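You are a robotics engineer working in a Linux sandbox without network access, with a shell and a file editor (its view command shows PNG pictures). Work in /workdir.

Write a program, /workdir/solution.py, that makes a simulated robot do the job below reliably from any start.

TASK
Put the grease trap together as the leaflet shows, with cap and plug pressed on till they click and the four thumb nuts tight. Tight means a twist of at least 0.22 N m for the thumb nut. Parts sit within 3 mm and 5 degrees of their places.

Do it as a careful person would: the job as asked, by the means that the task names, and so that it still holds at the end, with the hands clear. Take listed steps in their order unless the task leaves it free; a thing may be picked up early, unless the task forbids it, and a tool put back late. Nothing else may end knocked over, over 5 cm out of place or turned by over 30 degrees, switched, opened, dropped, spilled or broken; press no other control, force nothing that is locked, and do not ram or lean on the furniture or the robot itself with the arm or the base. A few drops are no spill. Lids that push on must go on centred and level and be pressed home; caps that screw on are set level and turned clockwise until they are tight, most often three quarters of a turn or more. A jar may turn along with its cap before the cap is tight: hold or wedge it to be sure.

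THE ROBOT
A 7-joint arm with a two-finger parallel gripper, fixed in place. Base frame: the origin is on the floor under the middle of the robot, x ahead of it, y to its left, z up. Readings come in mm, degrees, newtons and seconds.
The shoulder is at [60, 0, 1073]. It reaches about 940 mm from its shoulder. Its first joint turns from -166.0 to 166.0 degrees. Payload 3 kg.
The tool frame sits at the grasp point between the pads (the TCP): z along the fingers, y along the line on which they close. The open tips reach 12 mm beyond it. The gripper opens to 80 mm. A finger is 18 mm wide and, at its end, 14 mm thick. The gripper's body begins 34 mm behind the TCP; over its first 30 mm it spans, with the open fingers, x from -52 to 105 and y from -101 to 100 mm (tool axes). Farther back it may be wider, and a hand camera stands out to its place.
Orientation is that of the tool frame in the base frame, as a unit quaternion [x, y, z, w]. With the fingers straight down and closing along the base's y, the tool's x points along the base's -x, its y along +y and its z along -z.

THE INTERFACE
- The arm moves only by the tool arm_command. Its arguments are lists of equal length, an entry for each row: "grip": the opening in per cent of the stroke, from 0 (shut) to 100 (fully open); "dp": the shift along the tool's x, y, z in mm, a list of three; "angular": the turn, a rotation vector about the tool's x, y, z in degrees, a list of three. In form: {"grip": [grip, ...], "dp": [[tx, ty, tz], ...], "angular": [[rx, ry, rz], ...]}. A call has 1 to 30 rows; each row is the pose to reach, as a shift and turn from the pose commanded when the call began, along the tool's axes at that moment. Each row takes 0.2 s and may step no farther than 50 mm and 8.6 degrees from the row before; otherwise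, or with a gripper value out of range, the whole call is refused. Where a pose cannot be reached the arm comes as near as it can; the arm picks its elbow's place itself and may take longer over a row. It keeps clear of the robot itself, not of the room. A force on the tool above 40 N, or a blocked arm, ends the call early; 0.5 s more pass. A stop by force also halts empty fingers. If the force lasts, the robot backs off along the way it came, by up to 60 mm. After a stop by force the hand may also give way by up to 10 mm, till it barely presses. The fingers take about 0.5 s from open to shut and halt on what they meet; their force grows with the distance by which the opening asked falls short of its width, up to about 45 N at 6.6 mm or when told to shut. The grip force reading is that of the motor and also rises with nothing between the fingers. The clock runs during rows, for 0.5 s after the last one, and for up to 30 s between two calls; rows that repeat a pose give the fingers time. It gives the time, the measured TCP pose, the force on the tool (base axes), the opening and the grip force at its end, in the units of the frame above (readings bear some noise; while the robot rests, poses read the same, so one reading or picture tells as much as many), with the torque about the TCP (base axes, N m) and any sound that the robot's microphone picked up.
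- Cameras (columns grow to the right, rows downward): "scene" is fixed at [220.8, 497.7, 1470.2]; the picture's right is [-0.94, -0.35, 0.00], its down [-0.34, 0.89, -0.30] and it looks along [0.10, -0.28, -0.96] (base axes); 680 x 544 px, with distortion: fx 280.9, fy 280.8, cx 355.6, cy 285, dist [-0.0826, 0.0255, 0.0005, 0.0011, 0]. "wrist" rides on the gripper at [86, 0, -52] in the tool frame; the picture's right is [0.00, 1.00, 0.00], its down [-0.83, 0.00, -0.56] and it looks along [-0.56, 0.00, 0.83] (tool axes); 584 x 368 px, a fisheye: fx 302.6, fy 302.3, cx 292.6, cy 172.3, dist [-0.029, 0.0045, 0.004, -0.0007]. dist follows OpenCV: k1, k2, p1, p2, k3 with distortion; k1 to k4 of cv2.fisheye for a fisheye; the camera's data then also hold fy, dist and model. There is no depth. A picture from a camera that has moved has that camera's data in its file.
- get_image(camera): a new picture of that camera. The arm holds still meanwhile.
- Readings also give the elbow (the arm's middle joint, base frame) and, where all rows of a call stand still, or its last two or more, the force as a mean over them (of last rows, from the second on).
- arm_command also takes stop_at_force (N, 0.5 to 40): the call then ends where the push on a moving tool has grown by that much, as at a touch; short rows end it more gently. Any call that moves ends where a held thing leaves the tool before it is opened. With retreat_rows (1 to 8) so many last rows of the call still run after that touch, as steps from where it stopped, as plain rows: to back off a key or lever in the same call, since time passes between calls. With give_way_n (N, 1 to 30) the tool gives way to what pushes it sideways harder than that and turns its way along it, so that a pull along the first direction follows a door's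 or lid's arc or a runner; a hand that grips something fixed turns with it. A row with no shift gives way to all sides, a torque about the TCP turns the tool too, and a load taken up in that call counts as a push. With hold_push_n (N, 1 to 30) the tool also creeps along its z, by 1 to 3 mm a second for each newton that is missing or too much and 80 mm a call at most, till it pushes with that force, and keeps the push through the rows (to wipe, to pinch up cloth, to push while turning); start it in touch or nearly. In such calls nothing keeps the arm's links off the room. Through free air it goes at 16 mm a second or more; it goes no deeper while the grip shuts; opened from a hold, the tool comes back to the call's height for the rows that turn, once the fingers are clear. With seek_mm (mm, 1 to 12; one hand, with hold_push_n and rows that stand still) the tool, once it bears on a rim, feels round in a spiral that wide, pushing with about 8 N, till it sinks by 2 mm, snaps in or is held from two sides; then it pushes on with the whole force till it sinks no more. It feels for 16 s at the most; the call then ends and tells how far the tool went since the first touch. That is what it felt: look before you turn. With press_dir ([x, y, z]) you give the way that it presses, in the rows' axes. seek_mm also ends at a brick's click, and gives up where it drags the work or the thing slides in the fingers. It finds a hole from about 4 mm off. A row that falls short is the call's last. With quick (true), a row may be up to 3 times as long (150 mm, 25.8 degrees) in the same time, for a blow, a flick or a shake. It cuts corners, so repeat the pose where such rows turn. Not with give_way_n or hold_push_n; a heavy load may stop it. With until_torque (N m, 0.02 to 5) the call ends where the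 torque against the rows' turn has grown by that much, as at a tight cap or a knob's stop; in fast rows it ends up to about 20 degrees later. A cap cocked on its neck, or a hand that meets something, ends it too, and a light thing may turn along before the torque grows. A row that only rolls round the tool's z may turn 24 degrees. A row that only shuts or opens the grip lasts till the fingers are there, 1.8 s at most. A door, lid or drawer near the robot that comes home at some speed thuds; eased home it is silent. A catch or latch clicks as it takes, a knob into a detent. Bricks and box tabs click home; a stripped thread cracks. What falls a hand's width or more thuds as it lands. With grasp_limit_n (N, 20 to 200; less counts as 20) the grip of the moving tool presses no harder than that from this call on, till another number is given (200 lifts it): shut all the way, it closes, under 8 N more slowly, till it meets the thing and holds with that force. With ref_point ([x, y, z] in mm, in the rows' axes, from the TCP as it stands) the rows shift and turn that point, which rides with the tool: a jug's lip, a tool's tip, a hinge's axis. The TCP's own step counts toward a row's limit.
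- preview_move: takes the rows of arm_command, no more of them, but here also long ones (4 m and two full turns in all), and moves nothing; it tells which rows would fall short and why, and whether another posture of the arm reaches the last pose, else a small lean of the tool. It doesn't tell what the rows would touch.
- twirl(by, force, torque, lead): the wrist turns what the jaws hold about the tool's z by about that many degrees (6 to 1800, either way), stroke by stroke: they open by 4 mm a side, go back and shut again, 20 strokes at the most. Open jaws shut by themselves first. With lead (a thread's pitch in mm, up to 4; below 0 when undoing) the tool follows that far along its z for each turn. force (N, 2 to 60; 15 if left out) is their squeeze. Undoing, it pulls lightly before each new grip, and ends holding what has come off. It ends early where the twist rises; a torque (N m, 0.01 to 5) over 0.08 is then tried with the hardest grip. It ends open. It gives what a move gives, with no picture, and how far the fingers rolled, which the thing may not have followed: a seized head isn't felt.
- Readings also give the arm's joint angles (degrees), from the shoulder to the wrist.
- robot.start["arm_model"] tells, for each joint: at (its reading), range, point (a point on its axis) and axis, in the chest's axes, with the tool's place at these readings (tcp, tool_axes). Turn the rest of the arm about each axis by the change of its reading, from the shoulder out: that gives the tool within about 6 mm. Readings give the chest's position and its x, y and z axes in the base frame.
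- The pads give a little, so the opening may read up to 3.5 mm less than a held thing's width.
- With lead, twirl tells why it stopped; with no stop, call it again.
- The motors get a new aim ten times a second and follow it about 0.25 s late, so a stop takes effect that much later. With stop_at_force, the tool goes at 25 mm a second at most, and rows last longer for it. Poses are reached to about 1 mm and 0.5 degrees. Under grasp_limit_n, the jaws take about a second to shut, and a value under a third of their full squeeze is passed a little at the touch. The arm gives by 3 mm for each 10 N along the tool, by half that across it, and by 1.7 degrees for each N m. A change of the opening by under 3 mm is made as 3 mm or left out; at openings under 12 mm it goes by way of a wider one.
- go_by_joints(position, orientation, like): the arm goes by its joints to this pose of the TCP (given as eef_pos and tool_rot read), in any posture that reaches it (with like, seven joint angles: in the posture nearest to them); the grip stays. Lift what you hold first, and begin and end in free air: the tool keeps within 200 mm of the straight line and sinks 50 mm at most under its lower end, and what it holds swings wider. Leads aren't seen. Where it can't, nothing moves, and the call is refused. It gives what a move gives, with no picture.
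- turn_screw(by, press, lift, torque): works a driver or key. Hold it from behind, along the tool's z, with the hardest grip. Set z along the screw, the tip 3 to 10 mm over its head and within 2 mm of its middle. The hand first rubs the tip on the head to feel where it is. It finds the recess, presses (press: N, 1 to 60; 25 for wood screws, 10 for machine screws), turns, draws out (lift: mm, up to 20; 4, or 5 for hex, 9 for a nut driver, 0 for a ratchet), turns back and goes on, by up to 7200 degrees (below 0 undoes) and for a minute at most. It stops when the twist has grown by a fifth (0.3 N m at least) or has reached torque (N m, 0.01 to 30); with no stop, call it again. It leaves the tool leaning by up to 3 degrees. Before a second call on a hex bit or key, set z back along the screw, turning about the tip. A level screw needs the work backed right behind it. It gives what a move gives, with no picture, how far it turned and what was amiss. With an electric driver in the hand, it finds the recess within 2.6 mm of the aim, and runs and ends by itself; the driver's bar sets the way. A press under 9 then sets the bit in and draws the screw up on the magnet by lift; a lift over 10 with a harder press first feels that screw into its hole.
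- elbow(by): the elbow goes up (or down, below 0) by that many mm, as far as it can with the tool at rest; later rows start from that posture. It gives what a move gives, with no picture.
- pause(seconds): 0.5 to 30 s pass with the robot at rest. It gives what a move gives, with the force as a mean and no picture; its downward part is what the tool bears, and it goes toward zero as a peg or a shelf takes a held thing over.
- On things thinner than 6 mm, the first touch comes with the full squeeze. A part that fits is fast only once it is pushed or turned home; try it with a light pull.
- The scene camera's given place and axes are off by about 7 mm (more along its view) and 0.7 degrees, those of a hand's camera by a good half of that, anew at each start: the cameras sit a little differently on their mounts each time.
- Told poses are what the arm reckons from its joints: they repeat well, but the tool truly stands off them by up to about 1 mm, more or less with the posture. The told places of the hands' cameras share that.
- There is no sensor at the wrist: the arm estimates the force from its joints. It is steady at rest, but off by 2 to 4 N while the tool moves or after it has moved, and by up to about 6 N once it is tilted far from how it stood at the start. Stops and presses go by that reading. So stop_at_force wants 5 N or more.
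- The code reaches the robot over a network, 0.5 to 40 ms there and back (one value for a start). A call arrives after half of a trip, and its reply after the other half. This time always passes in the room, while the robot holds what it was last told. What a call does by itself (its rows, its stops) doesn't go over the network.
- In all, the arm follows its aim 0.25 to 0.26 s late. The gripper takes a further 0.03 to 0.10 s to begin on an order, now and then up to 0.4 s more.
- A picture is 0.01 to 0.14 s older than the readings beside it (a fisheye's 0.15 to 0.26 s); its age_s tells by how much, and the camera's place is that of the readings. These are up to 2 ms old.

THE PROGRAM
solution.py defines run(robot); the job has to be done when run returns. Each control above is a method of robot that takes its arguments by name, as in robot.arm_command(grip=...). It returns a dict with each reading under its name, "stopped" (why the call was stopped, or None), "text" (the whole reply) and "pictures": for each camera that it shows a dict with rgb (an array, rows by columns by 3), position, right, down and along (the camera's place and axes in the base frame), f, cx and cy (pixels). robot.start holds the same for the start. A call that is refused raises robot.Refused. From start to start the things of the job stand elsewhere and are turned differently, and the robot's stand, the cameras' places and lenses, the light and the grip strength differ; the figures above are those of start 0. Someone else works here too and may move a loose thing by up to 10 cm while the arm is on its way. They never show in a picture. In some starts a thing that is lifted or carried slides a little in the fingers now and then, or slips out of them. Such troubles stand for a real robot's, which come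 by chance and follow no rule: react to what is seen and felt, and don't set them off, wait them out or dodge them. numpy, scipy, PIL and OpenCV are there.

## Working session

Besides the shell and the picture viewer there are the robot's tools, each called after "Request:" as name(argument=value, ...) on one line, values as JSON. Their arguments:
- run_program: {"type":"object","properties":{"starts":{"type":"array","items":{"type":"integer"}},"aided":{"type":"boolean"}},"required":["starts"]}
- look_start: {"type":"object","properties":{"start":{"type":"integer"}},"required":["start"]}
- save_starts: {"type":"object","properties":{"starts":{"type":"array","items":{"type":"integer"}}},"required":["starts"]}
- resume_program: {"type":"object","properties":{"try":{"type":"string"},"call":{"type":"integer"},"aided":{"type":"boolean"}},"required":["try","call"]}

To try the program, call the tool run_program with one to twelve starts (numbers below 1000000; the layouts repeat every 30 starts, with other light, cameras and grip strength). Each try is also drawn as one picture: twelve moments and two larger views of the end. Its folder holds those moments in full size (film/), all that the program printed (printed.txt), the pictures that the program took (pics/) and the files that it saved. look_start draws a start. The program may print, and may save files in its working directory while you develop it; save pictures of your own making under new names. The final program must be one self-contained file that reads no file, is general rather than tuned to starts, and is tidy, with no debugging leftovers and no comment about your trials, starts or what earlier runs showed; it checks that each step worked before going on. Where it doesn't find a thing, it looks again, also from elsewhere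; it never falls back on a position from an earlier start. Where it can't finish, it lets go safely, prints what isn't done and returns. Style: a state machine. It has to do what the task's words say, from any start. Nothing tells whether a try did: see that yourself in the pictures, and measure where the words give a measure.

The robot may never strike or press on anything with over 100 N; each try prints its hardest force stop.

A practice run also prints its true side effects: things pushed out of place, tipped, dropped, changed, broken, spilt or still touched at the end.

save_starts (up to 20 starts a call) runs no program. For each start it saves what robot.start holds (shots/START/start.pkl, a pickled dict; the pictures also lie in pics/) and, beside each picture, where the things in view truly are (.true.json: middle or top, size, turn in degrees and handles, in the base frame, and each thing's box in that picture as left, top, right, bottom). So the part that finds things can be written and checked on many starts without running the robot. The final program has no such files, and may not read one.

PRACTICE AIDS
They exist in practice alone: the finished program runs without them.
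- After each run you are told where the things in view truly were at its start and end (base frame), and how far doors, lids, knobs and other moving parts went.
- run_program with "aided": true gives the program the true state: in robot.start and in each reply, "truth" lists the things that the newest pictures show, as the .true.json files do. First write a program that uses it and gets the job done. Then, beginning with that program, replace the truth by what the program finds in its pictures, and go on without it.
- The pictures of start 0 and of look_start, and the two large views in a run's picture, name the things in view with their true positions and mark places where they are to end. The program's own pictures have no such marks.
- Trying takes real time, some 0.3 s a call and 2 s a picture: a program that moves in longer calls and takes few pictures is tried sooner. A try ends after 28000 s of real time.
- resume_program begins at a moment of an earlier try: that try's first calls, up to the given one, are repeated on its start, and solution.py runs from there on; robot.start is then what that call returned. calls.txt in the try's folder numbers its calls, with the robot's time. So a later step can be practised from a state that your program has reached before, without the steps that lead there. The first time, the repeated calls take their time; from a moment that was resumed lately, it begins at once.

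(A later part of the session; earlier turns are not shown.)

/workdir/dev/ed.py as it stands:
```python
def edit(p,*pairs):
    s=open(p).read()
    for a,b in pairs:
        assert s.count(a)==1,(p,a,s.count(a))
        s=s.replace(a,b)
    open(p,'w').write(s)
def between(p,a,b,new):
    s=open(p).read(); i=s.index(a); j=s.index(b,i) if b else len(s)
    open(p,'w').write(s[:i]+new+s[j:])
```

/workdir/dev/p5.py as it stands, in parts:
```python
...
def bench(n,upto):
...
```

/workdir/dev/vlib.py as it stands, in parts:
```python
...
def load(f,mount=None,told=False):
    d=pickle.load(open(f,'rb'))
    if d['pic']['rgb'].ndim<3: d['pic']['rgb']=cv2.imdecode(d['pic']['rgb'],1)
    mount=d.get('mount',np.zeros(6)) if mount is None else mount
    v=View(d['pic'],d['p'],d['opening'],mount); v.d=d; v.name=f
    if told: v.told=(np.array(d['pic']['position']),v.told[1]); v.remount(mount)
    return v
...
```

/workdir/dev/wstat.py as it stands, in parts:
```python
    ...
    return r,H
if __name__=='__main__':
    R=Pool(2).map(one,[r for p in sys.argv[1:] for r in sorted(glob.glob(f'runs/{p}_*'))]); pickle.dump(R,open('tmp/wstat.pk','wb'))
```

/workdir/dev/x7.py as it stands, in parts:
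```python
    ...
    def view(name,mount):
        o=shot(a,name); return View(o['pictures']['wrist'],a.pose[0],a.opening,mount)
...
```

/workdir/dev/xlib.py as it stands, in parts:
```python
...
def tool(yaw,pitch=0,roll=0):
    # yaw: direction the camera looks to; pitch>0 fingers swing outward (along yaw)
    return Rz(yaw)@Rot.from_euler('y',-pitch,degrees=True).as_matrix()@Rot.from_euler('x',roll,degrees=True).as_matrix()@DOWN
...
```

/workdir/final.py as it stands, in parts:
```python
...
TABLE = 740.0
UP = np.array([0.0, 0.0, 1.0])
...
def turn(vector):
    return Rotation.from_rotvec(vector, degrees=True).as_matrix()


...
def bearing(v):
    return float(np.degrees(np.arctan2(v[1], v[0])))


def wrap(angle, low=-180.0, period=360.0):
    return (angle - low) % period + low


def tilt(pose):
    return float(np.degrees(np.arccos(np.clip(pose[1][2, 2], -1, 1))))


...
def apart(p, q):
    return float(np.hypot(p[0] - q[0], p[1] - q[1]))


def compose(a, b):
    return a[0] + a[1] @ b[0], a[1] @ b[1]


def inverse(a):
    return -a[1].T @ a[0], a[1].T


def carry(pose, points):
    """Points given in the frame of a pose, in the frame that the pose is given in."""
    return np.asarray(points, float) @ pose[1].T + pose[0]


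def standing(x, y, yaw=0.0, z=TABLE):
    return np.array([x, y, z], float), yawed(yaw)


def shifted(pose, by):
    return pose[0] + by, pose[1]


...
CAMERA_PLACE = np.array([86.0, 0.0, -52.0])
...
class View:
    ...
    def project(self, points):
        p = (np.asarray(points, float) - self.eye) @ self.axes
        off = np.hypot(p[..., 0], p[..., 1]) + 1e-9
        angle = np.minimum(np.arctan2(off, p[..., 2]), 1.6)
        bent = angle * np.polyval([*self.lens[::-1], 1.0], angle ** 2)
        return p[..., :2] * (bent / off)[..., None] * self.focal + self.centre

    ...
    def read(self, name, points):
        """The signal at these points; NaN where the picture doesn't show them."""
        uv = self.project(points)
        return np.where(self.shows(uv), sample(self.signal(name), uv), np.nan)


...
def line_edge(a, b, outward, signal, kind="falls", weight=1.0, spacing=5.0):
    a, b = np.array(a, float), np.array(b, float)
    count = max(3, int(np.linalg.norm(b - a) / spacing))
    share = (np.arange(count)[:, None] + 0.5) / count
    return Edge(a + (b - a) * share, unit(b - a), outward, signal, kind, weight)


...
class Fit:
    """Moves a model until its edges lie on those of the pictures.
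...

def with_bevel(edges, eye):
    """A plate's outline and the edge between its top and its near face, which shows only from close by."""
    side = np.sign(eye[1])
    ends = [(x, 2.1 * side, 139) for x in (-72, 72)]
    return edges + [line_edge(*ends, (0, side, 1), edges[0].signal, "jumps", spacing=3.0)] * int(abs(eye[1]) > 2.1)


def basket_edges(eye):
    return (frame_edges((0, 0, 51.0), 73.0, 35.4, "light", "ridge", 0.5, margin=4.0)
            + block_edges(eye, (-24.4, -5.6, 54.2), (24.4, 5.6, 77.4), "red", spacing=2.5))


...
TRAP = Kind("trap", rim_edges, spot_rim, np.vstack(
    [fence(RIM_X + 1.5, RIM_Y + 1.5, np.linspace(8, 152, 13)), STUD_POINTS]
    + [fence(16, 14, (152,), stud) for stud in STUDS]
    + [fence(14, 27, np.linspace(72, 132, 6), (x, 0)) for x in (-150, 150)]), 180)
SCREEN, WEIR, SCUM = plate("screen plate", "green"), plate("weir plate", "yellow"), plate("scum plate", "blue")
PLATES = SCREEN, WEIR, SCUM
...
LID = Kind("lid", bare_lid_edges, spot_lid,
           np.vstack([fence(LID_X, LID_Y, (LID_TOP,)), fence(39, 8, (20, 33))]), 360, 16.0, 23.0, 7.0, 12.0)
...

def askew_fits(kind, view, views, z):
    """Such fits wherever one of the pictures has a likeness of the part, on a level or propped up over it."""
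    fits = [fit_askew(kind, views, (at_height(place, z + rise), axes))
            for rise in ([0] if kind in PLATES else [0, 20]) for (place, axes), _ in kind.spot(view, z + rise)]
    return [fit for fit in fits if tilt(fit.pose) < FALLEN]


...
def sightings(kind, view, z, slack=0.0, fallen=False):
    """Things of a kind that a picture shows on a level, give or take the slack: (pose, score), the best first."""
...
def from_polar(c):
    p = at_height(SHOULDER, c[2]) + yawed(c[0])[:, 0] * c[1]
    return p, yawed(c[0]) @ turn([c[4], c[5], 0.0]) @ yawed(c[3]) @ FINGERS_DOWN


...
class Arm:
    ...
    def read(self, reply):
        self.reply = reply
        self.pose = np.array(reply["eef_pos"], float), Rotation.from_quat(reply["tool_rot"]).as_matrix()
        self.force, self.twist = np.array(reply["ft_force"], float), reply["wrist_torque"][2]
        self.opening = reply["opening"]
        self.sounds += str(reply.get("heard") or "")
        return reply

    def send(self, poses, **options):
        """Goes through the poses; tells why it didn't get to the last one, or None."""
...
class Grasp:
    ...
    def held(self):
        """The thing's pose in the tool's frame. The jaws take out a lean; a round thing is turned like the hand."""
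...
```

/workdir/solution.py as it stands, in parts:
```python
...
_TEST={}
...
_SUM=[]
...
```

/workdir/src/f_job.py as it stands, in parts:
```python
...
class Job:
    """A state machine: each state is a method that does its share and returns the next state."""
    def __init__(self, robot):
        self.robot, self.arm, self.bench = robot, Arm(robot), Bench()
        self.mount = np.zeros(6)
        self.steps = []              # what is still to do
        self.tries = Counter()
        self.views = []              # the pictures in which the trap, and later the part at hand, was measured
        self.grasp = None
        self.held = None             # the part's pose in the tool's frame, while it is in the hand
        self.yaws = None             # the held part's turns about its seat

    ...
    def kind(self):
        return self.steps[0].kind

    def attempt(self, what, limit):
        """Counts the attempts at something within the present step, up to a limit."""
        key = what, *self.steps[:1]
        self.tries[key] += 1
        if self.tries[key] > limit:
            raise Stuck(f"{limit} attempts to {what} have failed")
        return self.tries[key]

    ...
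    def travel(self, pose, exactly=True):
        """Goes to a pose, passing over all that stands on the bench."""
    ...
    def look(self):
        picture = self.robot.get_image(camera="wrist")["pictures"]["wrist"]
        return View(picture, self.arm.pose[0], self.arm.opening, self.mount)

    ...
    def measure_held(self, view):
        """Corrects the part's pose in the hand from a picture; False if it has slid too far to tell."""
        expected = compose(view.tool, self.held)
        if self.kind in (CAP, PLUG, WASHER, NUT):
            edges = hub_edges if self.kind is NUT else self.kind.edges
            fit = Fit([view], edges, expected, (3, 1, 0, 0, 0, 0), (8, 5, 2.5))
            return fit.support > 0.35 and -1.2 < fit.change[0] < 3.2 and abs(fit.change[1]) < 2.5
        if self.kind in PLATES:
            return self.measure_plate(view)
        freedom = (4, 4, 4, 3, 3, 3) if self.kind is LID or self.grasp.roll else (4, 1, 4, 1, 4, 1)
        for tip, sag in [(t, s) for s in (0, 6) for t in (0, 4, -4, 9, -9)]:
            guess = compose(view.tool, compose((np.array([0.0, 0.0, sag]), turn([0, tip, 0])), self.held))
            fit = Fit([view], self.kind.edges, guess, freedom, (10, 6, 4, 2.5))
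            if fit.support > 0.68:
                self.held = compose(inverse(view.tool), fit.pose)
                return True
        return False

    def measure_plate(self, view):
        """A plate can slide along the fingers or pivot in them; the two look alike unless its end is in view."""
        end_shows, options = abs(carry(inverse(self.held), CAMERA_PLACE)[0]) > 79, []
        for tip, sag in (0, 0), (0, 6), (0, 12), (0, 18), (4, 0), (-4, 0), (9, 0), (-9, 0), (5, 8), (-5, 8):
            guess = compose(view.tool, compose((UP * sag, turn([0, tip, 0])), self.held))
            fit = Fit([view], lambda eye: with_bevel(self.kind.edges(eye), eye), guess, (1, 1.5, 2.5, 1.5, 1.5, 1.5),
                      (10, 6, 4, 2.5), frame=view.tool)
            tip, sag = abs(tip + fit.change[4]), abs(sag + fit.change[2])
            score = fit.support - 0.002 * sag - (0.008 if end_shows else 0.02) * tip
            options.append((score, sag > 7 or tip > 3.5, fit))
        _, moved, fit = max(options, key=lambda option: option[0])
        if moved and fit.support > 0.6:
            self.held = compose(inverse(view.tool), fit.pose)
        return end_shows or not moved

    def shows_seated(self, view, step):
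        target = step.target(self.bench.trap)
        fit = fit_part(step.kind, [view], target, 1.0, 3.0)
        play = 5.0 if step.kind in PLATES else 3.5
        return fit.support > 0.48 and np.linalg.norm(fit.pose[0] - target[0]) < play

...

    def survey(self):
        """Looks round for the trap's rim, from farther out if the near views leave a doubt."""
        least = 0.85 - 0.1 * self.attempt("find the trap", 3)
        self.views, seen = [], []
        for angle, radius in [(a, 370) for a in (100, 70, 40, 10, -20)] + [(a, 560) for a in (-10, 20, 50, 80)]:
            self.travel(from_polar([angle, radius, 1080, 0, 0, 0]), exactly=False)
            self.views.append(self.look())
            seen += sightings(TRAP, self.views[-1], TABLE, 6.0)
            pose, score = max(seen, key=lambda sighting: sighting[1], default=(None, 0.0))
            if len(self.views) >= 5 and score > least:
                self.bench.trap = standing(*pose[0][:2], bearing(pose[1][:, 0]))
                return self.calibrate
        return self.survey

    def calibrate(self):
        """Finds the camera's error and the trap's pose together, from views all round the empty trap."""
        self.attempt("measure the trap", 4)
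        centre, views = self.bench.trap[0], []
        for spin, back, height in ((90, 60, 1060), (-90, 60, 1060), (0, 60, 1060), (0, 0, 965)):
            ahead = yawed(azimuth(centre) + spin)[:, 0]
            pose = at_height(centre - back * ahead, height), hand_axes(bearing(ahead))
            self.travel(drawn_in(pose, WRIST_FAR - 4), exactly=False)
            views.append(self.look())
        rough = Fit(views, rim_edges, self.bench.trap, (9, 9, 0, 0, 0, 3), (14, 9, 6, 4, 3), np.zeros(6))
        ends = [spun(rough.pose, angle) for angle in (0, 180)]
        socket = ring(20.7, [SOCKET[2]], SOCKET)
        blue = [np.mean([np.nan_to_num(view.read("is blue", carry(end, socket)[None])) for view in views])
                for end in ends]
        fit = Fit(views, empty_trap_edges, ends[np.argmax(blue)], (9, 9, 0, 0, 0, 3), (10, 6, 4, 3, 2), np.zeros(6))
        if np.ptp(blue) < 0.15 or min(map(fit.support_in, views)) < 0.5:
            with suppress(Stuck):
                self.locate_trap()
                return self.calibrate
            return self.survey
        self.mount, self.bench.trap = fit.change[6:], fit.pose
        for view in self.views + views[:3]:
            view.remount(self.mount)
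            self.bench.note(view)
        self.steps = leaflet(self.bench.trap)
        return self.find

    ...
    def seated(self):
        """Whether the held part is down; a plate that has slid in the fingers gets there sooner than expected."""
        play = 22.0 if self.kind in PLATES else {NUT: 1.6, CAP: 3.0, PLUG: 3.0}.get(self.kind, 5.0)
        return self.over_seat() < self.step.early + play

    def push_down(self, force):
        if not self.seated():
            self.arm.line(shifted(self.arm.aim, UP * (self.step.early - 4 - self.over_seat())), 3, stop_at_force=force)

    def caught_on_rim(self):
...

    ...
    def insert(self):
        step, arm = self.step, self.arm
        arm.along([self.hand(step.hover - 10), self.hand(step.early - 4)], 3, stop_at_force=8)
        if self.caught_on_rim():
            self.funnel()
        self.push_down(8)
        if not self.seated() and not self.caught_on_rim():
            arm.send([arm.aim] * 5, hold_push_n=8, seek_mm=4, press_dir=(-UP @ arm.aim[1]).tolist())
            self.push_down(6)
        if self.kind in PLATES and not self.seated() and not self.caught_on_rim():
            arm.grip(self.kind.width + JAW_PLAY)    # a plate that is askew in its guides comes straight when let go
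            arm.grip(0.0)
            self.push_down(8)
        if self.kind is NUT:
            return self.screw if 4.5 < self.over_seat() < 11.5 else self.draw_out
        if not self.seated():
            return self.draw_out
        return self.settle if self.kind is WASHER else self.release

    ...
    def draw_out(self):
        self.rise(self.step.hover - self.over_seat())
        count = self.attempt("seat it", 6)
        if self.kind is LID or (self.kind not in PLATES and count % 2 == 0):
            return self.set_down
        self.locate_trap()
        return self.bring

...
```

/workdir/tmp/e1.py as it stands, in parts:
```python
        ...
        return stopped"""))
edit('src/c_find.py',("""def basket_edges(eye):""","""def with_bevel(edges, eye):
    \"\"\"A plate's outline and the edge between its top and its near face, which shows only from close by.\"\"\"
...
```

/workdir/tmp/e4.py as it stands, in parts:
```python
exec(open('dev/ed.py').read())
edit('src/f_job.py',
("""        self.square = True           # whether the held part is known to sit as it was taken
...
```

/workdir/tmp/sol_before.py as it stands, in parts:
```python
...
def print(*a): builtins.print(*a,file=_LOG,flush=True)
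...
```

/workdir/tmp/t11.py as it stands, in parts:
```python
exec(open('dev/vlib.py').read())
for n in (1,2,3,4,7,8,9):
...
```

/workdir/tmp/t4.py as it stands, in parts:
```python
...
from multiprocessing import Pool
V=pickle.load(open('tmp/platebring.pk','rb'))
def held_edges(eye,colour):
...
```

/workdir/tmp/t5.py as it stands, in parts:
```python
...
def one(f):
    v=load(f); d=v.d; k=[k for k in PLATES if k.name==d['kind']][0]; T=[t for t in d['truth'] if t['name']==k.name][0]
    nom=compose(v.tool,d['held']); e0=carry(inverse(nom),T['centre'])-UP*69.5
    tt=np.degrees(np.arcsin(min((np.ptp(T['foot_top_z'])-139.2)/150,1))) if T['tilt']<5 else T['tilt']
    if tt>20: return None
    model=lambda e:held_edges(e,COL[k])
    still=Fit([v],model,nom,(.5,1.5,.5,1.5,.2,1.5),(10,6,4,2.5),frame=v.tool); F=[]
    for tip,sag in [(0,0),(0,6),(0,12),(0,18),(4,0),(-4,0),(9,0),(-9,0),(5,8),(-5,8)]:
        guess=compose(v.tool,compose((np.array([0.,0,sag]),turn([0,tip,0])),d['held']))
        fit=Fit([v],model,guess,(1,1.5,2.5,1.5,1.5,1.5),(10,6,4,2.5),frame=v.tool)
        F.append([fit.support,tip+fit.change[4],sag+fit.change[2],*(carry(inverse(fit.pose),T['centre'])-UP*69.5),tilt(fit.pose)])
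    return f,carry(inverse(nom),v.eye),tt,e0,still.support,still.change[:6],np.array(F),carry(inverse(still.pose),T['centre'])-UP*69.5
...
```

View /workdir/tmp/o.png

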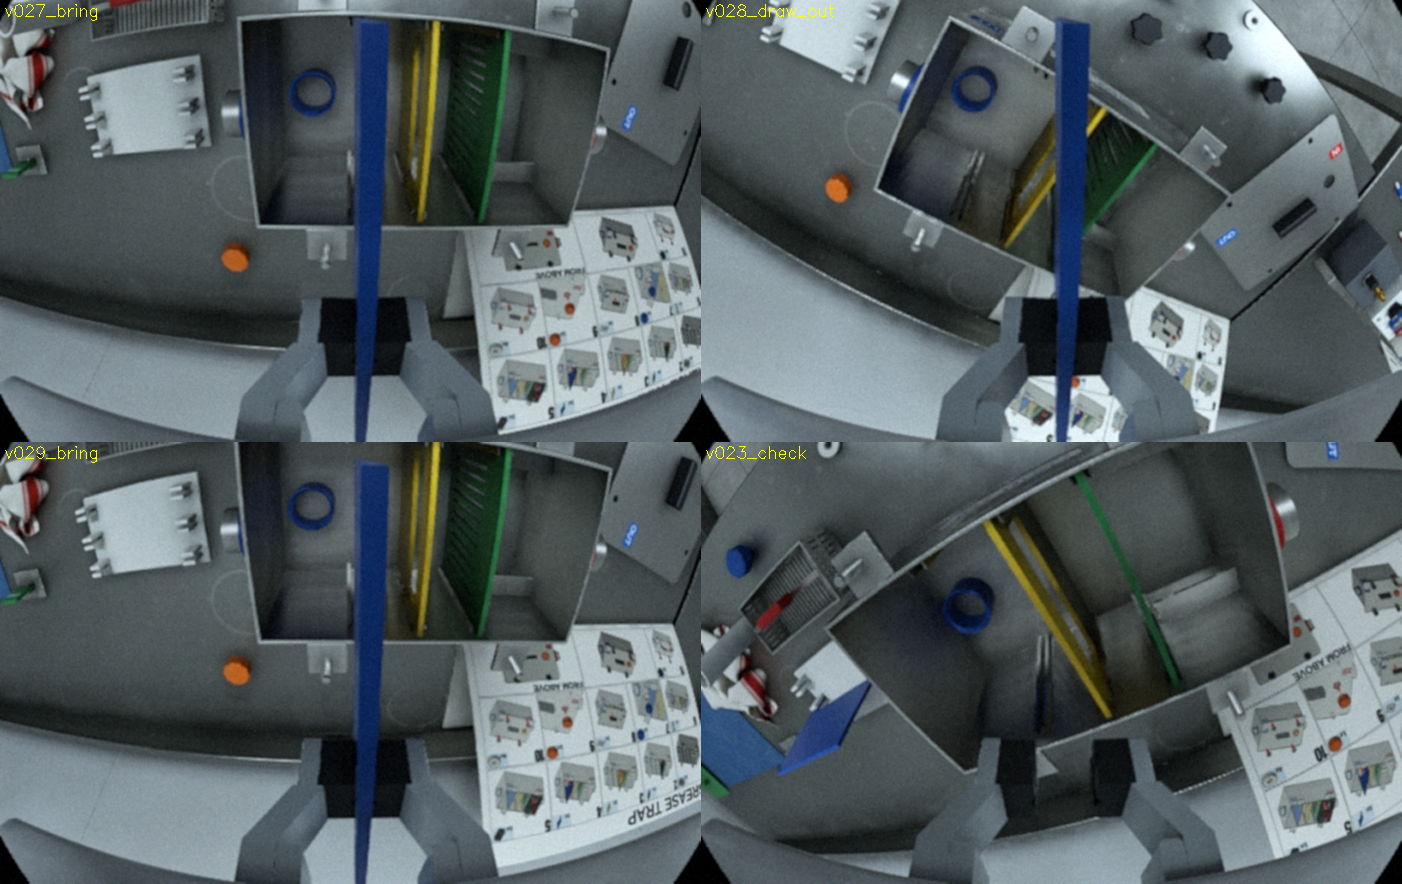

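```bash
cd /workdir; cat > tmp/t7.py <<'E'
exec(open('dev/vlib.py').read())
from multiprocessing import Pool
V=pickle.load(open('tmp/platebring.pk','rb'))
for f in sorted(glob.glob('runs/057*/v0[0-4]*_bring.pkl')):
    d=pickle.load(open(f,'rb'))
    if 'plate' in d['kind'] and not ('223' in f and f[-13:-10]>'027'): V.append(f)
def one(f):
    v=load(f); d=v.d; k=[k for k in PLATES if k.name==d['kind']][0]; T=[t for t in d['truth'] if t['name']==k.name][0]
    nom=compose(v.tool,d['held']); e0=carry(inverse(nom),T['centre'])-UP*69.5
    tt=np.degrees(np.arcsin(min((np.ptp(T['foot_top_z'])-139.2)/150,1))) if T['tilt']<5 else T['tilt']
    if tt>20 or np.abs(e0).max()>50: return None
    F=[]
    for tip,sag in [(0,0),(0,6),(0,12),(0,18)]+[(t,s) for t in (5,-5,10,-10,16,-16) for s in (0,8)]:
        guess=compose(v.tool,compose((np.array([0.,0,sag]),turn([0,tip,0])),d['held']))
        fit=Fit([v],lambda e:with_bevel(k.edges(e),e),guess,(1,1.5,2.5,1.5,1.5 if tip else .3,1.5),(10,6,4,2.5),frame=v.tool)
        F.append([fit.support,tip+fit.change[4],sag+fit.change[2],*(carry(inverse(fit.pose),T['centre'])-UP*69.5),tilt(fit.pose)])
    return f,carry(inverse(nom),v.eye),tt,e0,np.array(F)
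if __name__=='__main__':
    R=[r for r in Pool(2).map(one,V) if r]; pickle.dump(R,open('tmp/t7.pk','wb'))
E
python3 tmp/t7.py; cat > tmp/t8.py <<'E'
import pickle,numpy as np
np.set_printoptions(precision=1,suppress=True,linewidth=170)
R=pickle.load(open('tmp/t7.pk','rb'))
mv=lambda r:np.abs(r[3]).max()>3.5 or r[2]>2.6
def parts(r):
    F=r[4]; sc=F[:,0]-.003*np.abs(F[:,2]); a=np.argmax(sc[:4]); b=4+np.argmax(sc[4:]); return F[a],F[b],sc[b]-sc[a],F[0]
S=sorted([r for r in R if not mv(r)],key=lambda r:-parts(r)[2])
for r in [r for r in R if mv(r)]+S[:6]+[r for r in S if parts(r)[0][2]>7]:
    a,b,g,z=parts(r); print('M' if mv(r) else 's',r[0][5:-10],'eye %3.0f'%abs(r[1][0]),'T%2.0f'%r[2],r[3][[0,2]],'still %.2f slide %.2f sag %.0f err'%(z[0],a[0],a[2]),a[[3,5]],'| pivot %.2f tip %.0f sag %.0f err'%tuple(b[:3]),b[[3,5]],'gain %.2f'%g)
print(len(S))
E
python3 tmp/t8.py
```

```text
M 020_start105/v025 eye  72 T 6 [ 8.7 -0.4] still 0.87 slide 0.87 sag -2 err [ 8.9 -2.5] | pivot 0.77 tip -16 sag 0 err [24.7  4.6] gain -0.09
M 020_start105/v027 eye  68 T11 [11.7 -1.8] still 0.89 slide 0.89 sag -1 err [11.8 -3.2] | pivot 1.00 tip 5 sag -1 err [ 6.1 -3.9] gain 0.12
M 020_start105/v029 eye  71 T19 [17.5 -0.3] still 0.50 slide 0.50 sag 0 err [17.5 -0.3] | pivot 0.82 tip -10 sag -0 err [26.9  4.5] gain 0.31
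M 027_start130/v097 eye  41 T 2 [3.9 1.9] still 1.00 slide 1.00 sag 1 err [3.7 2.6] | pivot 1.00 tip -5 sag -1 err [9.3 3.1] gain -0.00
M 027_start130/v099 eye  38 T 3 [11.4  1.3] still 0.95 slide 1.00 sag 5 err [9.4 6. ] | pivot 1.00 tip -5 sag -1 err [16.9  3.5] gain 0.01
M 027_start142/v016 eye  92 T 0 [  0.5 -16.8] still 0.73 slide 0.92 sag 18 err [0.5 1.3] | pivot 0.72 tip -16 sag 0 err [ 22.7 -13.4] gain -0.14
M 033_start145/v022 eye  90 T 0 [ -0.1 -17.6] still 0.79 slide 1.00 sag 17 err [ 0.4 -0.6] | pivot 0.99 tip -10 sag 8 err [-13.   -7.9] gain 0.02
M 039_start152/v028 eye  76 T 1 [ -1.  -11.5] still 0.88 slide 0.94 sag 15 err [-2.1  3.3] | pivot 0.93 tip -5 sag 8 err [ 3.9 -2.9] gain 0.01
M 041_start162/v089 eye  70 T 7 [ 7.6 -8.5] still 0.78 slide 0.86 sag 5 err [ 7.  -3.4] | pivot 0.87 tip -11 sag 7 err [-3.3 -2.3] gain 0.00
M 051_start162/v025 eye  59 T 5 [-4.4 -1.1] still 0.88 slide 0.88 sag 1 err [-4.4  0.4] | pivot 0.88 tip 9 sag 9 err [-15.2   6.8] gain -0.02
M 053_start120/v018 eye  91 T13 [-14.8   2.9] still 0.17 slide 0.54 sag 11 err [-12.   13.8] | pivot 0.97 tip -13 sag 1 err [-0.8  2.6] gain 0.46
M 053_start132/v024 eye 120 T 8 [6.2 6.7] still 0.33 slide 0.44 sag 9 err [ 4.7 15.5] | pivot 1.00 tip -8 sag 1 err [-2.2  2.5] gain 0.58
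M 053_start137/v017 eye  95 T13 [-13.2   2. ] still 0.32 slide 0.57 sag 12 err [-10.3  13.1] | pivot 1.00 tip -13 sag -0 err [1.  0.4] gain 0.46
M 053_start137/v028 eye  74 T14 [15.5  2.4] still 0.43 slide 0.49 sag 19 err [10.5 20.4] | pivot 0.90 tip 14 sag 0 err [0.5 0.6] gain 0.47
M 054_start210/v021 eye  88 T-0 [ -0.8 -11.6] still 0.81 slide 1.00 sag 13 err [-0.8  1.4] | pivot 0.95 tip -10 sag 6 err [13.  -4.4] gain -0.03
M 054_start220/v026 eye  47 T-0 [ -6.3 -15. ] still 0.74 slide 0.74 sag 0 err [ -6.3 -15. ] | pivot 1.00 tip -16 sag 0 err [14.9 -9.5] gain 0.26
s 023_start127/v018 eye  79 T 0 [-1.1 -0.2] still 0.65 slide 0.68 sag 3 err [-1.   2.5] | pivot 1.00 tip -4 sag -2 err [-5.9 -1.8] gain 0.32
s 027_start141/v021 eye  82 T-0 [ 1.1 -0.5] still 0.55 slide 0.67 sag 6 err [1.4 5.8] | pivot 0.95 tip 1 sag 2 err [1.5 1.2] gain 0.29
s 051_start163/v020 eye  84 T-0 [-0.1 -0.3] still 0.69 slide 0.74 sag 6 err [-1.1  5.7] | pivot 0.97 tip 2 sag 2 err [-1.8  2.1] gain 0.25
s 051_start169/v021 eye  87 T-0 [-0.1 -0.7] still 0.75 slide 0.75 sag -0 err [ 0.  -0.8] | pivot 1.00 tip -0 sag 1 err [0.2 0.3] gain 0.25
s 053_start128/v027 eye  89 T 1 [1.  0.5] still 0.77 slide 0.77 sag -2 err [ 0.3 -1.4] | pivot 0.96 tip 2 sag 4 err [0. 4.] gain 0.18
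s 027_start131/v016 eye  83 T-0 [0.  0.5] still 0.80 slide 0.80 sag -3 err [ 0.3 -2.6] | pivot 0.97 tip -0 sag -5 err [-0.1 -4.2] gain 0.17
s 020_start105/v023 eye  74 T 0 [ 2.9 -0.3] still 0.54 slide 0.76 sag 18 err [ 0.4 17.5] | pivot 0.80 tip -5 sag -1 err [ 8.1 -1.3] gain 0.09
s 041_start163/v025 eye  80 T 0 [-0.2 -0. ] still 0.83 slide 0.89 sag 9 err [0.8 9.1] | pivot 0.96 tip 0 sag 1 err [0.5 1.4] gain 0.09
301
```

```bash
cd /workdir; cat > tmp/e5.py <<'E'
exec(open('dev/ed.py').read())
between('src/f_job.py','    def measure_plate(self, view):','    def shows_seated(','''    def measure_plate(self, view):
        """A plate can slide along the fingers or pivot in them; the two look alike unless its end is in view."""
        end_shows = abs(carry(inverse(self.held), CAMERA_PLACE)[0]) > 79
        slid, slide = plate_move(self.kind, view, self.held, [0], (0, 6, 12, 18))
        pivoted, pivot = plate_move(self.kind, view, self.held, (5, -5, 10, -10, 16, -16, 26, -26), (0, 8))
        lead = pivoted - slid if tilt(pivot) > 3.5 else 0.0
        if lead > 0.38:
            self.held = compose(pivot, self.held)
            return True
        if slide[0][2] > 7:
            self.held = compose(slide, self.held)
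        return lead < 0.2 and (end_shows or slide[0][2] <= 7)

''')
between('src/c_find.py','def with_bevel(edges, eye):','def basket_edges(eye):','')
edit('src/c_find.py',('def askew_fits(kind, view, views, z):','''def plate_move(kind, view, held, tips, sags):
    """How well a held plate fits the picture after the best of these pivots and slides, and that move in the tool."""
    def edges(eye):    # from so close by, the edge between its top and its near face shows as well
        outline, side = kind.edges(eye), np.sign(eye[1])
        near = line_edge((-72, 2.1 * side, 139), (72, 2.1 * side, 139), (0, side, 1), outline[0].signal, "jumps", 1, 3)
        return outline + [near] if abs(eye[1]) > 2.1 else outline

    options = []
    for tip, sag in [(tip, sag) for tip in tips for sag in sags]:
        guess = compose(view.tool, compose((UP * sag, turn([0, tip, 0])), held))
        fit = Fit([view], edges, guess, (1, 1.5, 2.5, 1.5, 1.5 if tip else 0.3, 1.5), (10, 6, 4, 2.5), frame=view.tool)
        move = compose(compose(inverse(view.tool), fit.pose), inverse(held))
        options.append((fit.support - 0.003 * abs(move[0][2]), move))
    return max(options, key=lambda option: option[0])


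def askew_fits(kind, view, views, z):'''))
edit('src/f_job.py',
("""        if not self.seated() and not self.caught_on_rim():
            arm.send([arm.aim] * 5, hold_push_n=8, seek_mm=4, press_dir=(-UP @ arm.aim[1]).tolist())
            self.push_down(6)
        if self.kind in PLATES and not self.seated() and not self.caught_on_rim():
""","""        if self.kind not in PLATES and not self.seated():
            arm.send([arm.aim] * 5, hold_push_n=8, seek_mm=4, press_dir=(-UP @ arm.aim[1]).tolist())
            self.push_down(6)
        elif not self.seated() and not self.caught_on_rim():
"""),
("""        if self.kind is LID or (self.kind not in PLATES and count % 2 == 0):
            return self.set_down
""","""        if self.kind in PLATES:
            self.measure_plate(self.look())
        if self.kind is LID or count % 2 == 0:
            return self.set_down
"""),
("""        self.tries = Counter()
""","""        self.tries = Counter()
        self.mistaken = []           # places where the trap seemed to be, but wasn't
"""),
("""        self.attempt("measure the trap", 4)
""","""        self.attempt("measure the trap", 8)
"""),
("""                return self.calibrate
            return self.survey
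""","""                return self.calibrate
            self.mistaken.append(centre)
            return self.survey
"""))
between('src/f_job.py','    def survey(self):','    def calibrate(self):','''    def survey(self):
        """Looks round for the trap's rim, from farther out if the near views leave a doubt."""
        aside = wrap(12 * (self.attempt("find the trap", 5) - 1), -15, 30)
        self.views, seen = [], []
        for angle, radius in [(a, 370) for a in (100, 70, 40, 10, -20)] + [(a, 540) for a in (-10, 20, 50, 80)]:
            self.travel(from_polar([angle + aside, radius, 1080, 0, 0, 0]), exactly=False)
            self.views.append(self.look())
            seen += [(score - 0.25 * sum(apart(pose[0], place) < 60 for place in self.mistaken), pose)
                     for pose, score in sightings(TRAP, self.views[-1], TABLE, 6.0)]
            score, pose = max(seen, key=lambda sighting: sighting[0], default=(0.0, None))
            if len(self.views) >= 5 and score > 0.75:
                break
        if score < 0.4:
            return self.survey
        self.bench.trap = standing(*pose[0][:2], bearing(pose[1][:, 0]))
        return self.calibrate

''')
E
python3 tmp/e5.py; sh dev/mk.sh; python3 dev/lint.py; awk 'length>120' final.py; cat > tmp/probe2.py <<'E'
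_TEST.update(only=('screen plate','weir plate','scum plate'))
_mp=Job.measure_plate
_DONE=set()
def measure_plate(self,view):
    old=self.held; r=_mp(self,view); print('      square',r,'moved',self.held[0]-old[0])
    if self.kind.name not in _DONE:
        _DONE.add(self.kind.name)
        seed=int(self.robot.start['pictures']['wrist']['rgb'].astype(int).sum()); g=np.random.default_rng(seed+len(self.bench.done))
        s=float(g.choice([0,0,-8,-16,9])); t=float(g.choice([0,-5,5,-10,10])); _SUM.append(f'[sag{s} tip{t}]')
        self.held=compose((UP*s,turn([0,t,0])),self.held)
        return False
    return r
Job.measure_plate=measure_plate
E
cat tmp/probe2.py >> solution.py
```

```text
undefined set()
unused set()
lines 2152 long 0
```

Request:
run_program(starts=[232,223,220,195,198,205], aided=true)

```text
start 232: the program ran to its end; ended at 474 s after 195 calls; force stops 0; side effects: none; picture: runs/058_start232/film.png
truly, at the start (base frame, mm): grease trap middle [410.0, 581.0, 828.0], turned -45.0 degrees; screen plate middle [674.0, 410.0, 817.0], turned -45.0 degrees; weir plate middle [620.0, 356.0, 817.0], turned -45.0 degrees; scum plate middle [647.0, 383.0, 817.0], turned -45.0 degrees; strainer basket middle [569.0, 295.0, 779.0], turned 45.0 degrees; dip pipe middle [560.0, 99.0, 799.0], turned 133.0 degrees; trap lid middle [111.0, 770.0, 756.0], turned -139.0 degrees; nylon washer middle [363.0, 408.0, 744.0], turned -57.0 degrees; nylon washer middle [348.0, 313.0, 744.0], turned 119.0 degrees; nylon washer middle [668.0, 198.0, 744.0], turned -79.0 degrees; pipe cap middle [476.0, 243.0, 753.0], turned 126.0 degrees; sampling plug middle [393.0, 356.0, 752.0], turned -4.0 degrees; thumb nut middle [170.0, 494.0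, 753.0], turned -35.0 degrees; thumb nut middle [240.0, 520.0, 753.0], turned 13.0 degrees; thumb nut middle [297.0, 431.0, 753.0], turned -101.0 degrees; thumb nut middle [171.0, 592.0, 753.0], turned -23.0 degrees
truly, at the end (base frame, mm): grease trap middle [410.0, 581.0, 828.0], turned -45.0 degrees; screen plate middle [378.0, 613.0, 818.0], turned 45.0 degrees; weir plate middle [414.0, 577.0, 818.0], turned 45.0 degrees; scum plate middle [451.0, 540.0, 818.0], turned 45.0 degrees; strainer basket middle [569.0, 295.0, 779.0], turned 45.0 degrees; dip pipe middle [560.0, 99.0, 799.0], turned 133.0 degrees; trap lid middle [111.0, 770.0, 756.0], turned -139.0 degrees; nylon washer middle [363.0, 408.0, 744.0], turned -57.0 degrees; nylon washer middle [348.0, 313.0, 744.0], turned 119.0 degrees; nylon washer middle [668.0, 198.0, 744.0], turned -79.0 degrees; nylon washer middle [670.0, 588.0, 744.0], turned 76.0 degrees; pipe cap middle [476.0, 243.0, 753.0], turned 126.0 degrees; sampling plug middle [393.0, 356.0, 752.0], turned -4.0 degrees; thumb nut middle [170.0, 494.0, 753.0], turned -35.0 degrees; thumb nut middle [240.0, 520.0, 753.0], turned 13.0 degrees; thumb nut middle [297.0, 431.0, 753.0], turned -101.0 degrees
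SUMMARY 460 r 474.0 s [sag0.0 tip-10.0] set_down:screen [sag9.0 tip10.0] set_down:weir [sag9.0 tip10.0] set_down:scum lost:scum left 0

start 223: the program ran to its end; ended at 700 s after 304 calls; force stops 0; side effects: none; picture: runs/058_start223/film.png
truly, at the start (base frame, mm): grease trap middle [559.0, 325.0, 828.0], turned -89.0 degrees; screen plate middle [611.0, 17.0, 817.0], turned -88.0 degrees; weir plate middle [535.0, 14.0, 817.0], turned -88.0 degrees; scum plate middle [573.0, 15.0, 817.0], turned -88.0 degrees; strainer basket middle [442.0, 55.0, 779.0], turned -1.0 degrees; dip pipe middle [426.0, -92.0, 799.0], turned -94.0 degrees; trap lid middle [460.0, 713.0, 756.0], turned -14.0 degrees; nylon washer middle [345.0, 189.0, 744.0], turned 127.0 degrees; nylon washer middle [392.0, 273.0, 744.0], turned 71.0 degrees; nylon washer middle [329.0, 271.0, 744.0], turned 70.0 degrees; nylon washer middle [308.0, 441.0, 744.0], turned -15.0 degrees; pipe cap middle [358.0, -3.0, 753.0], turned 161.0 degrees; sampling plug middle [782.0, 113.0, 752.0], turned -132.0 degrees; thumb nut middle [357.0, 515.0, 753.0], turned 77.0 degrees; thumb nut middle [406.0, 342.0, 753.0], turned 100.0 degrees; thumb nut middle [368.0, 418.0, 753.0], turned 7.0 degrees
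truly, at the end (base frame, mm): grease trap middle [559.0, 325.0, 828.0], turned -89.0 degrees; screen plate middle [559.0, 372.0, 818.0], turned -179.0 degrees; weir plate middle [560.0, 319.0, 818.0], turned -179.0 degrees; scum plate middle [534.0, 35.0, 777.0], turned -87.0 degrees; strainer basket middle [438.0, 56.0, 779.0], turned 0.0 degrees; dip pipe middle [426.0, -92.0, 799.0], turned -94.0 degrees; trap lid middle [460.0, 713.0, 756.0], turned -14.0 degrees; nylon washer middle [345.0, 189.0, 744.0], turned 127.0 degrees; nylon washer middle [392.0, 273.0, 744.0], turned 71.0 degrees; nylon washer middle [329.0, 271.0, 744.0], turned 70.0 degrees; nylon washer middle [308.0, 441.0, 744.0], turned -15.0 degrees; pipe cap middle [358.0, -3.0, 753.0], turned 161.0 degrees; sampling plug middle [782.0, 113.0, 752.0], turned -132.0 degrees; thumb nut middle [357.0, 515.0, 753.0], turned 77.0 degrees; thumb nut middle [406.0, 342.0, 753.0], turned 100.0 degrees; thumb nut middle [368.0, 418.0, 753.0], turned 7.0 degrees
SUMMARY 668 r 700.3 s [sag0.0 tip-5.0] set_down:screen [sag9.0 tip-5.0] set_down:weir [sag0.0 tip5.0] set_down:scum search:scum STUCK:Stuck('30 attempts to find it have failed') left 1

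start 220: the program ran to its end; ended at 1156 s after 508 calls; force stops 0; side effects: none; picture: runs/058_start220/film.png
truly, at the start (base frame, mm): grease trap middle [549.0, 516.0, 828.0], turned -45.0 degrees; screen plate middle [858.0, 389.0, 817.0], turned -17.0 degrees; weir plate middle [836.0, 316.0, 817.0], turned -17.0 degrees; scum plate middle [847.0, 353.0, 817.0], turned -17.0 degrees; strainer basket middle [700.0, 281.0, 779.0], turned 39.0 degrees; dip pipe middle [638.0, 172.0, 799.0], turned 167.0 degrees; trap lid middle [229.0, 731.0, 756.0], turned -119.0 degrees; nylon washer middle [618.0, 258.0, 744.0], turned -144.0 degrees; nylon washer middle [630.0, 96.0, 744.0], turned 132.0 degrees; nylon washer middle [404.0, 334.0, 744.0], turned -81.0 degrees; nylon washer middle [454.0, 399.0, 744.0], turned 179.0 degrees; pipe cap middle [534.0, 214.0, 753.0], turned -82.0 degrees; sampling plug middle [770.0, 170.0, 752.0], turned 163.0 degrees; thumb nut middle [347.0, 476.0, 753.0], turned 61.0 degrees; thumb nut middle [273.0, 512.0, 753.0], turned -174.0 degrees; thumb nut middle [404.0, 431.0, 753.0], turned -12.0 degrees
truly, at the end (base frame, mm): grease trap middle [549.0, 516.0, 828.0], turned -45.0 degrees; screen plate middle [886.0, 463.0, 746.0], turned -17.0 degrees; weir plate middle [553.0, 512.0, 818.0], turned 45.0 degrees; scum plate middle [807.0, 501.0, 749.0], turned -9.0 degrees; strainer basket middle [700.0, 281.0, 779.0], turned 39.0 degrees; dip pipe middle [638.0, 172.0, 799.0], turned 167.0 degrees; trap lid middle [229.0, 731.0, 756.0], turned -119.0 degrees; nylon washer middle [618.0, 258.0, 744.0], turned -144.0 degrees; nylon washer middle [630.0, 96.0, 744.0], turned 132.0 degrees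; nylon washer middle [404.0, 334.0, 744.0], turned -81.0 degrees; nylon washer middle [454.0, 399.0, 744.0], turned 179.0 degrees; pipe cap middle [534.0, 214.0, 753.0], turned -82.0 degrees; sampling plug middle [770.0, 170.0, 752.0], turned 163.0 degrees; thumb nut middle [347.0, 476.0, 753.0], turned 61.0 degrees; thumb nut middle [273.0, 512.0, 753.0], turned -174.0 degrees; thumb nut middle [404.0, 431.0, 753.0], turned -12.0 degrees
SUMMARY 1084 r 1156.5 s [sag-8.0 tip5.0] set_down:screen search:screen search:screen search:screen search:screen STUCK:Stuck('3 attempts to search for it have failed') [sag-8.0 tip-5.0] set_down:weir search:weir back_off:weir draw_out:weir set_down:weir back_off:weir back_off:weir search:scum back_off:scum STUCK:Stuck('30 attempts to find it have failed') left 1

start 195: the program ran to its end; ended at 590 s after 241 calls; force stops 0; side effects: none; picture: runs/058_start195/film.png
truly, at the start (base frame, mm): grease trap middle [495.0, 573.0, 828.0], turned -46.0 degrees; screen plate middle [756.0, 460.0, 817.0], turned -13.0 degrees; weir plate middle [739.0, 386.0, 817.0], turned -13.0 degrees; scum plate middle [747.0, 423.0, 817.0], turned -13.0 degrees; strainer basket middle [649.0, 283.0, 779.0], turned 41.0 degrees; dip pipe middle [608.0, 134.0, 799.0], turned -30.0 degrees; trap lid middle [211.0, 753.0, 756.0], turned -134.0 degrees; nylon washer middle [489.0, 374.0, 744.0], turned 127.0 degrees; nylon washer middle [602.0, 222.0, 744.0], turned -52.0 degrees; nylon washer middle [495.0, 260.0, 744.0], turned -85.0 degrees; nylon washer middle [408.0, 308.0, 744.0], turned 136.0 degrees; pipe cap middle [700.0, 171.0, 753.0], turned 48.0 degrees; sampling plug middle [529.0, 199.0, 752.0], turned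 -73.0 degrees; thumb nut middle [287.0, 498.0, 753.0], turned 151.0 degrees; thumb nut middle [261.0, 566.0, 753.0], turned -137.0 degrees; thumb nut middle [345.0, 440.0, 753.0], turned -27.0 degrees
truly, at the end (base frame, mm): grease trap middle [495.0, 573.0, 828.0], turned -46.0 degrees; screen plate middle [464.0, 606.0, 818.0], turned 44.0 degrees; weir plate middle [499.0, 569.0, 818.0], turned 44.0 degrees; scum plate middle [536.0, 531.0, 818.0], turned 44.0 degrees; strainer basket middle [649.0, 283.0, 779.0], turned 41.0 degrees; dip pipe middle [608.0, 134.0, 799.0], turned -30.0 degrees; trap lid middle [211.0, 753.0, 756.0], turned -134.0 degrees; nylon washer middle [489.0, 374.0, 744.0], turned 127.0 degrees; nylon washer middle [602.0, 222.0, 744.0], turned -52.0 degrees; nylon washer middle [495.0, 260.0, 744.0], turned -85.0 degrees; nylon washer middle [408.0, 308.0, 744.0], turned 136.0 degrees; pipe cap middle [700.0, 171.0, 753.0], turned 48.0 degrees; sampling plug middle [529.0, 199.0, 752.0], turned -73.0 degrees; thumb nut middle [287.0, 498.0, 753.0], turned 151.0 degrees; thumb nut middle [261.0, 566.0, 753.0], turned -137.0 degrees; thumb nut middle [345.0, 440.0, 753.0], turned -27.0 degrees
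SUMMARY 595 r 589.7 s [sag9.0 tip0.0] set_down:screen search:screen [sag0.0 tip5.0] set_down:weir [sag9.0 tip-5.0] set_down:scum set_down:scum draw_out:scum lost:scum left 0

start 198: the program ran to its end; ended at 669 s after 318 calls; force stops 0; side effects: none; picture: runs/058_start198/film.png
truly, at the start (base frame, mm): grease trap middle [431.0, 572.0, 828.0], turned -46.0 degrees; screen plate middle [763.0, 496.0, 817.0], turned -34.0 degrees; weir plate middle [720.0, 433.0, 817.0], turned -34.0 degrees; scum plate middle [742.0, 464.0, 817.0], turned -34.0 degrees; strainer basket middle [547.0, 310.0, 779.0], turned 52.0 degrees; dip pipe middle [776.0, 278.0, 799.0], turned 172.0 degrees; trap lid middle [126.0, 787.0, 756.0], turned -73.0 degrees; nylon washer middle [613.0, 449.0, 744.0], turned -65.0 degrees; nylon washer middle [405.0, 251.0, 744.0], turned -83.0 degrees; nylon washer middle [210.0, 476.0, 744.0], turned -56.0 degrees; nylon washer middle [422.0, 372.0, 744.0], turned -59.0 degrees; pipe cap middle [715.0, 220.0, 753.0], turned -142.0 degrees; sampling plug middle [505.0, 214.0, 752.0], turned 101.0 degrees; thumb nut middle [287.0, 493.0, 753.0], turned 112.0 degrees; thumb nut middle [219.0, 571.0, 753.0], turned 30.0 degrees; thumb nut middle [246.0, 431.0, 753.0], turned -114.0 degrees
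truly, at the end (base frame, mm): grease trap middle [431.0, 572.0, 828.0], turned -46.0 degrees; screen plate middle [827.0, 555.0, 746.0], turned -26.0 degrees; weir plate middle [436.0, 567.0, 818.0], turned -136.0 degrees; scum plate middle [472.0, 531.0, 818.0], turned -136.0 degrees; strainer basket middle [547.0, 310.0, 779.0], turned 52.0 degrees; dip pipe middle [776.0, 278.0, 799.0], turned 172.0 degrees; trap lid middle [126.0, 787.0, 756.0], turned -73.0 degrees; nylon washer middle [613.0, 449.0, 744.0], turned -65.0 degrees; nylon washer middle [405.0, 251.0, 744.0], turned -83.0 degrees; nylon washer middle [210.0, 476.0, 744.0], turned -56.0 degrees; nylon washer middle [422.0, 372.0, 744.0], turned -59.0 degrees; pipe cap middle [715.0, 220.0, 753.0], turned -142.0 degrees; sampling plug middle [505.0, 214.0, 752.0], turned 101.0 degrees; thumb nut middle [287.0, 493.0, 753.0], turned 112.0 degrees; thumb nut middle [219.0, 571.0, 753.0], turned 30.0 degrees; thumb nut middle [246.0, 431.0, 753.0], turned -114.0 degrees
SUMMARY 680 r 668.9 s [sag9.0 tip-5.0] set_down:screen search:screen search:screen search:screen search:screen STUCK:Stuck('3 attempts to search for it have failed') [sag9.0 tip-10.0] set_down:weir search:weir back_off:scum [sag-8.0 tip5.0] set_down:scum left 0

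start 205: the program ran to its end; ended at 682 s after 292 calls; force stops 0; side effects: none; picture: runs/058_start205/film.png
truly, at the start (base frame, mm): grease trap middle [626.0, 453.0, 828.0], turned -130.0 degrees; screen plate middle [845.0, 299.0, 817.0], turned -22.0 degrees; weir plate middle [816.0, 229.0, 817.0], turned -22.0 degrees; scum plate middle [830.0, 264.0, 817.0], turned -22.0 degrees; strainer basket middle [676.0, 177.0, 779.0], turned 55.0 degrees; dip pipe middle [767.0, 83.0, 799.0], turned 124.0 degrees; trap lid middle [232.0, 639.0, 756.0], turned 121.0 degrees; nylon washer middle [530.0, 143.0, 744.0], turned -148.0 degrees; nylon washer middle [496.0, 195.0, 744.0], turned -15.0 degrees; nylon washer middle [594.0, 138.0, 744.0], turned 145.0 degrees; nylon washer middle [495.0, 262.0, 744.0], turned 131.0 degrees; pipe cap middle [617.0, 86.0, 753.0], turned 129.0 degrees; sampling plug middle [729.0, -22.0, 752.0], turned 98.0 degrees; thumb nut middle [366.0, 464.0, 753.0], turned -32.0 degrees; thumb nut middle [383.0, 351.0, 753.0], turned 165.0 degrees; thumb nut middle [400.0, 264.0, 753.0], turned -80.0 degrees
truly, at the end (base frame, mm): grease trap middle [626.0, 453.0, 828.0], turned -130.0 degrees; screen plate middle [656.0, 489.0, 818.0], turned -40.0 degrees; weir plate middle [623.0, 449.0, 818.0], turned -40.0 degrees; scum plate middle [779.0, 358.0, 769.0], turned -15.0 degrees; strainer basket middle [676.0, 177.0, 779.0], turned 55.0 degrees; dip pipe middle [767.0, 83.0, 799.0], turned 124.0 degrees; trap lid middle [232.0, 639.0, 756.0], turned 121.0 degrees; nylon washer middle [530.0, 143.0, 744.0], turned -148.0 degrees; nylon washer middle [496.0, 195.0, 744.0], turned -15.0 degrees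; nylon washer middle [594.0, 138.0, 744.0], turned 145.0 degrees; nylon washer middle [495.0, 262.0, 744.0], turned 131.0 degrees; pipe cap middle [617.0, 86.0, 753.0], turned 129.0 degrees; sampling plug middle [729.0, -22.0, 752.0], turned 98.0 degrees; thumb nut middle [366.0, 464.0, 753.0], turned -32.0 degrees; thumb nut middle [383.0, 351.0, 753.0], turned 165.0 degrees; thumb nut middle [400.0, 264.0, 753.0], turned -80.0 degrees
SUMMARY 648 r 681.9 s [sag9.0 tip-5.0] set_down:screen [sag0.0 tip-5.0] set_down:weir [sag9.0 tip10.0] set_down:scum search:scum STUCK:Stuck("the arm's way is blocked") left 1
```

```bash
cd /workdir; sed -n 4,30p dev/vlib.py; grep -a -E "^\[|truth held" runs/051_start162/log.txt | awk '/scum plate/' | head -8 | cut -c1-170; cat > tmp/t12.py <<'E'
exec(open('dev/vlib.py').read())
f='runs/054_start220/v026_bring.pkl'; v=load(f); d=v.d; k=SCUM
T=[t for t in d['truth'] if t['name']==k.name][0]
print('true slide in tool',(np.array(T['centre'])-carry(compose(v.tool,d['held']),UP*69.5))@v.tool[1])
ims=[]
for sag in (0,16):
    pose=compose(v.tool,shifted(d['held'],UP*sag)); im=v.rgb.clip(0,255).astype(np.uint8)[...,::-1].copy(); im=cv2.resize(im,None,fx=2,fy=2)
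    for e in k.edges(carry(inverse(pose),v.eye)):
        for p in v.project(carry(pose,e.points)): cv2.circle(im,tuple((p*2+.5).astype(int).tolist()),1,(0,0,255),-1)
    ims.append(im[:,400:780])
    print(sag,[ (round(s,2),m[0].round(1)) for s,m in [plate_move(k,v,d['held'],[0],[sag])]])
cv2.imwrite('tmp/o.png',np.hstack(ims))
E
python3 tmp/t12.py
```

```text
def load(f,mount=None,told=False):
    d=pickle.load(open(f,'rb'))
    if d['pic']['rgb'].ndim<3: d['pic']['rgb']=cv2.imdecode(d['pic']['rgb'],1)
    mount=d.get('mount',np.zeros(6)) if mount is None else mount
    v=View(d['pic'],d['p'],d['opening'],mount); v.d=d; v.name=f
    if told: v.told=(np.array(d['pic']['position']),v.told[1]); v.remount(mount)
    return v
def truth(run):
    T={}
    for t in pickle.load(open(run+'/truth.pk','rb')): T.setdefault(t['name'],[]).append(standing(*t['centre'][:2],t['yaw']))
    return T
def draw(v,model,pose,sc=3,crop=None,mask=False):
    im=np.clip(v.rgb[:,:,::-1],0,255); im=(255*(im/255.)**.75).astype(np.uint8)
    if mask: im[v.clear==0]//=2
    im=cv2.resize(im,None,fx=sc,fy=sc,interpolation=cv2.INTER_CUBIC); pts=[]
    for e in model(carry(inverse(pose),v.eye)):
        uv=(v.project(carry(pose,e.points))+.5)*sc-.5; pts.append(uv); cl=trace(v,pose,e,2.5)[2]
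        for p,c in zip(uv,cl): cv2.circle(im,tuple(np.round(p).astype(int)),1,(0,255,0) if c>.5 else (0,0,255),-1)
    if crop:
        c=np.vstack(pts).mean(0); im=cv2.getRectSubPix(im,crop,tuple(map(float,c)))
    return im
def tile(ims,cols,out='tmp/a.png'):
    ims=list(ims)
    while len(ims)%cols: ims.append(np.zeros_like(ims[0]))
    cv2.imwrite(out,np.vstack([np.hstack(ims[k:k+cols]) for k in range(0,len(ims),cols)]))
def pp(pose): return np.r_[pose[0],bearing(pose[1][:,0])]

[184s c77 241r] go_on scum plate 
[184s c77 241r] find scum plate 
[191s c81 252r] approach scum plate at [850.  309.4 748. ] tilt 0 pitch -12 roll -6 off 15 slant 0 swerve 0 aside False spin 117 room 12
[203s c84 259r] take scum plate 
[216s c88 271r] bring scum plate held [-12.6   0.  131.5] open 4.0 F [-0.4 -2.4  0.2]
      truth held [-4.3 -0.2 68.4] 4 scum plate
[222s c91 278r] insert scum plate 
[244s c98 308r] draw_out scum plate over 92.0 F [-2.6 -4.6  1.8] xy [5.5 1.8]
true slide in tool [-11.04  -1.53  11.98]
0 [(np.float64(0.74), array([-0. ,  0.2,  0.1]))]
16 [(np.float64(0.65), array([ 0. , -0.1, 15.6]))]
```

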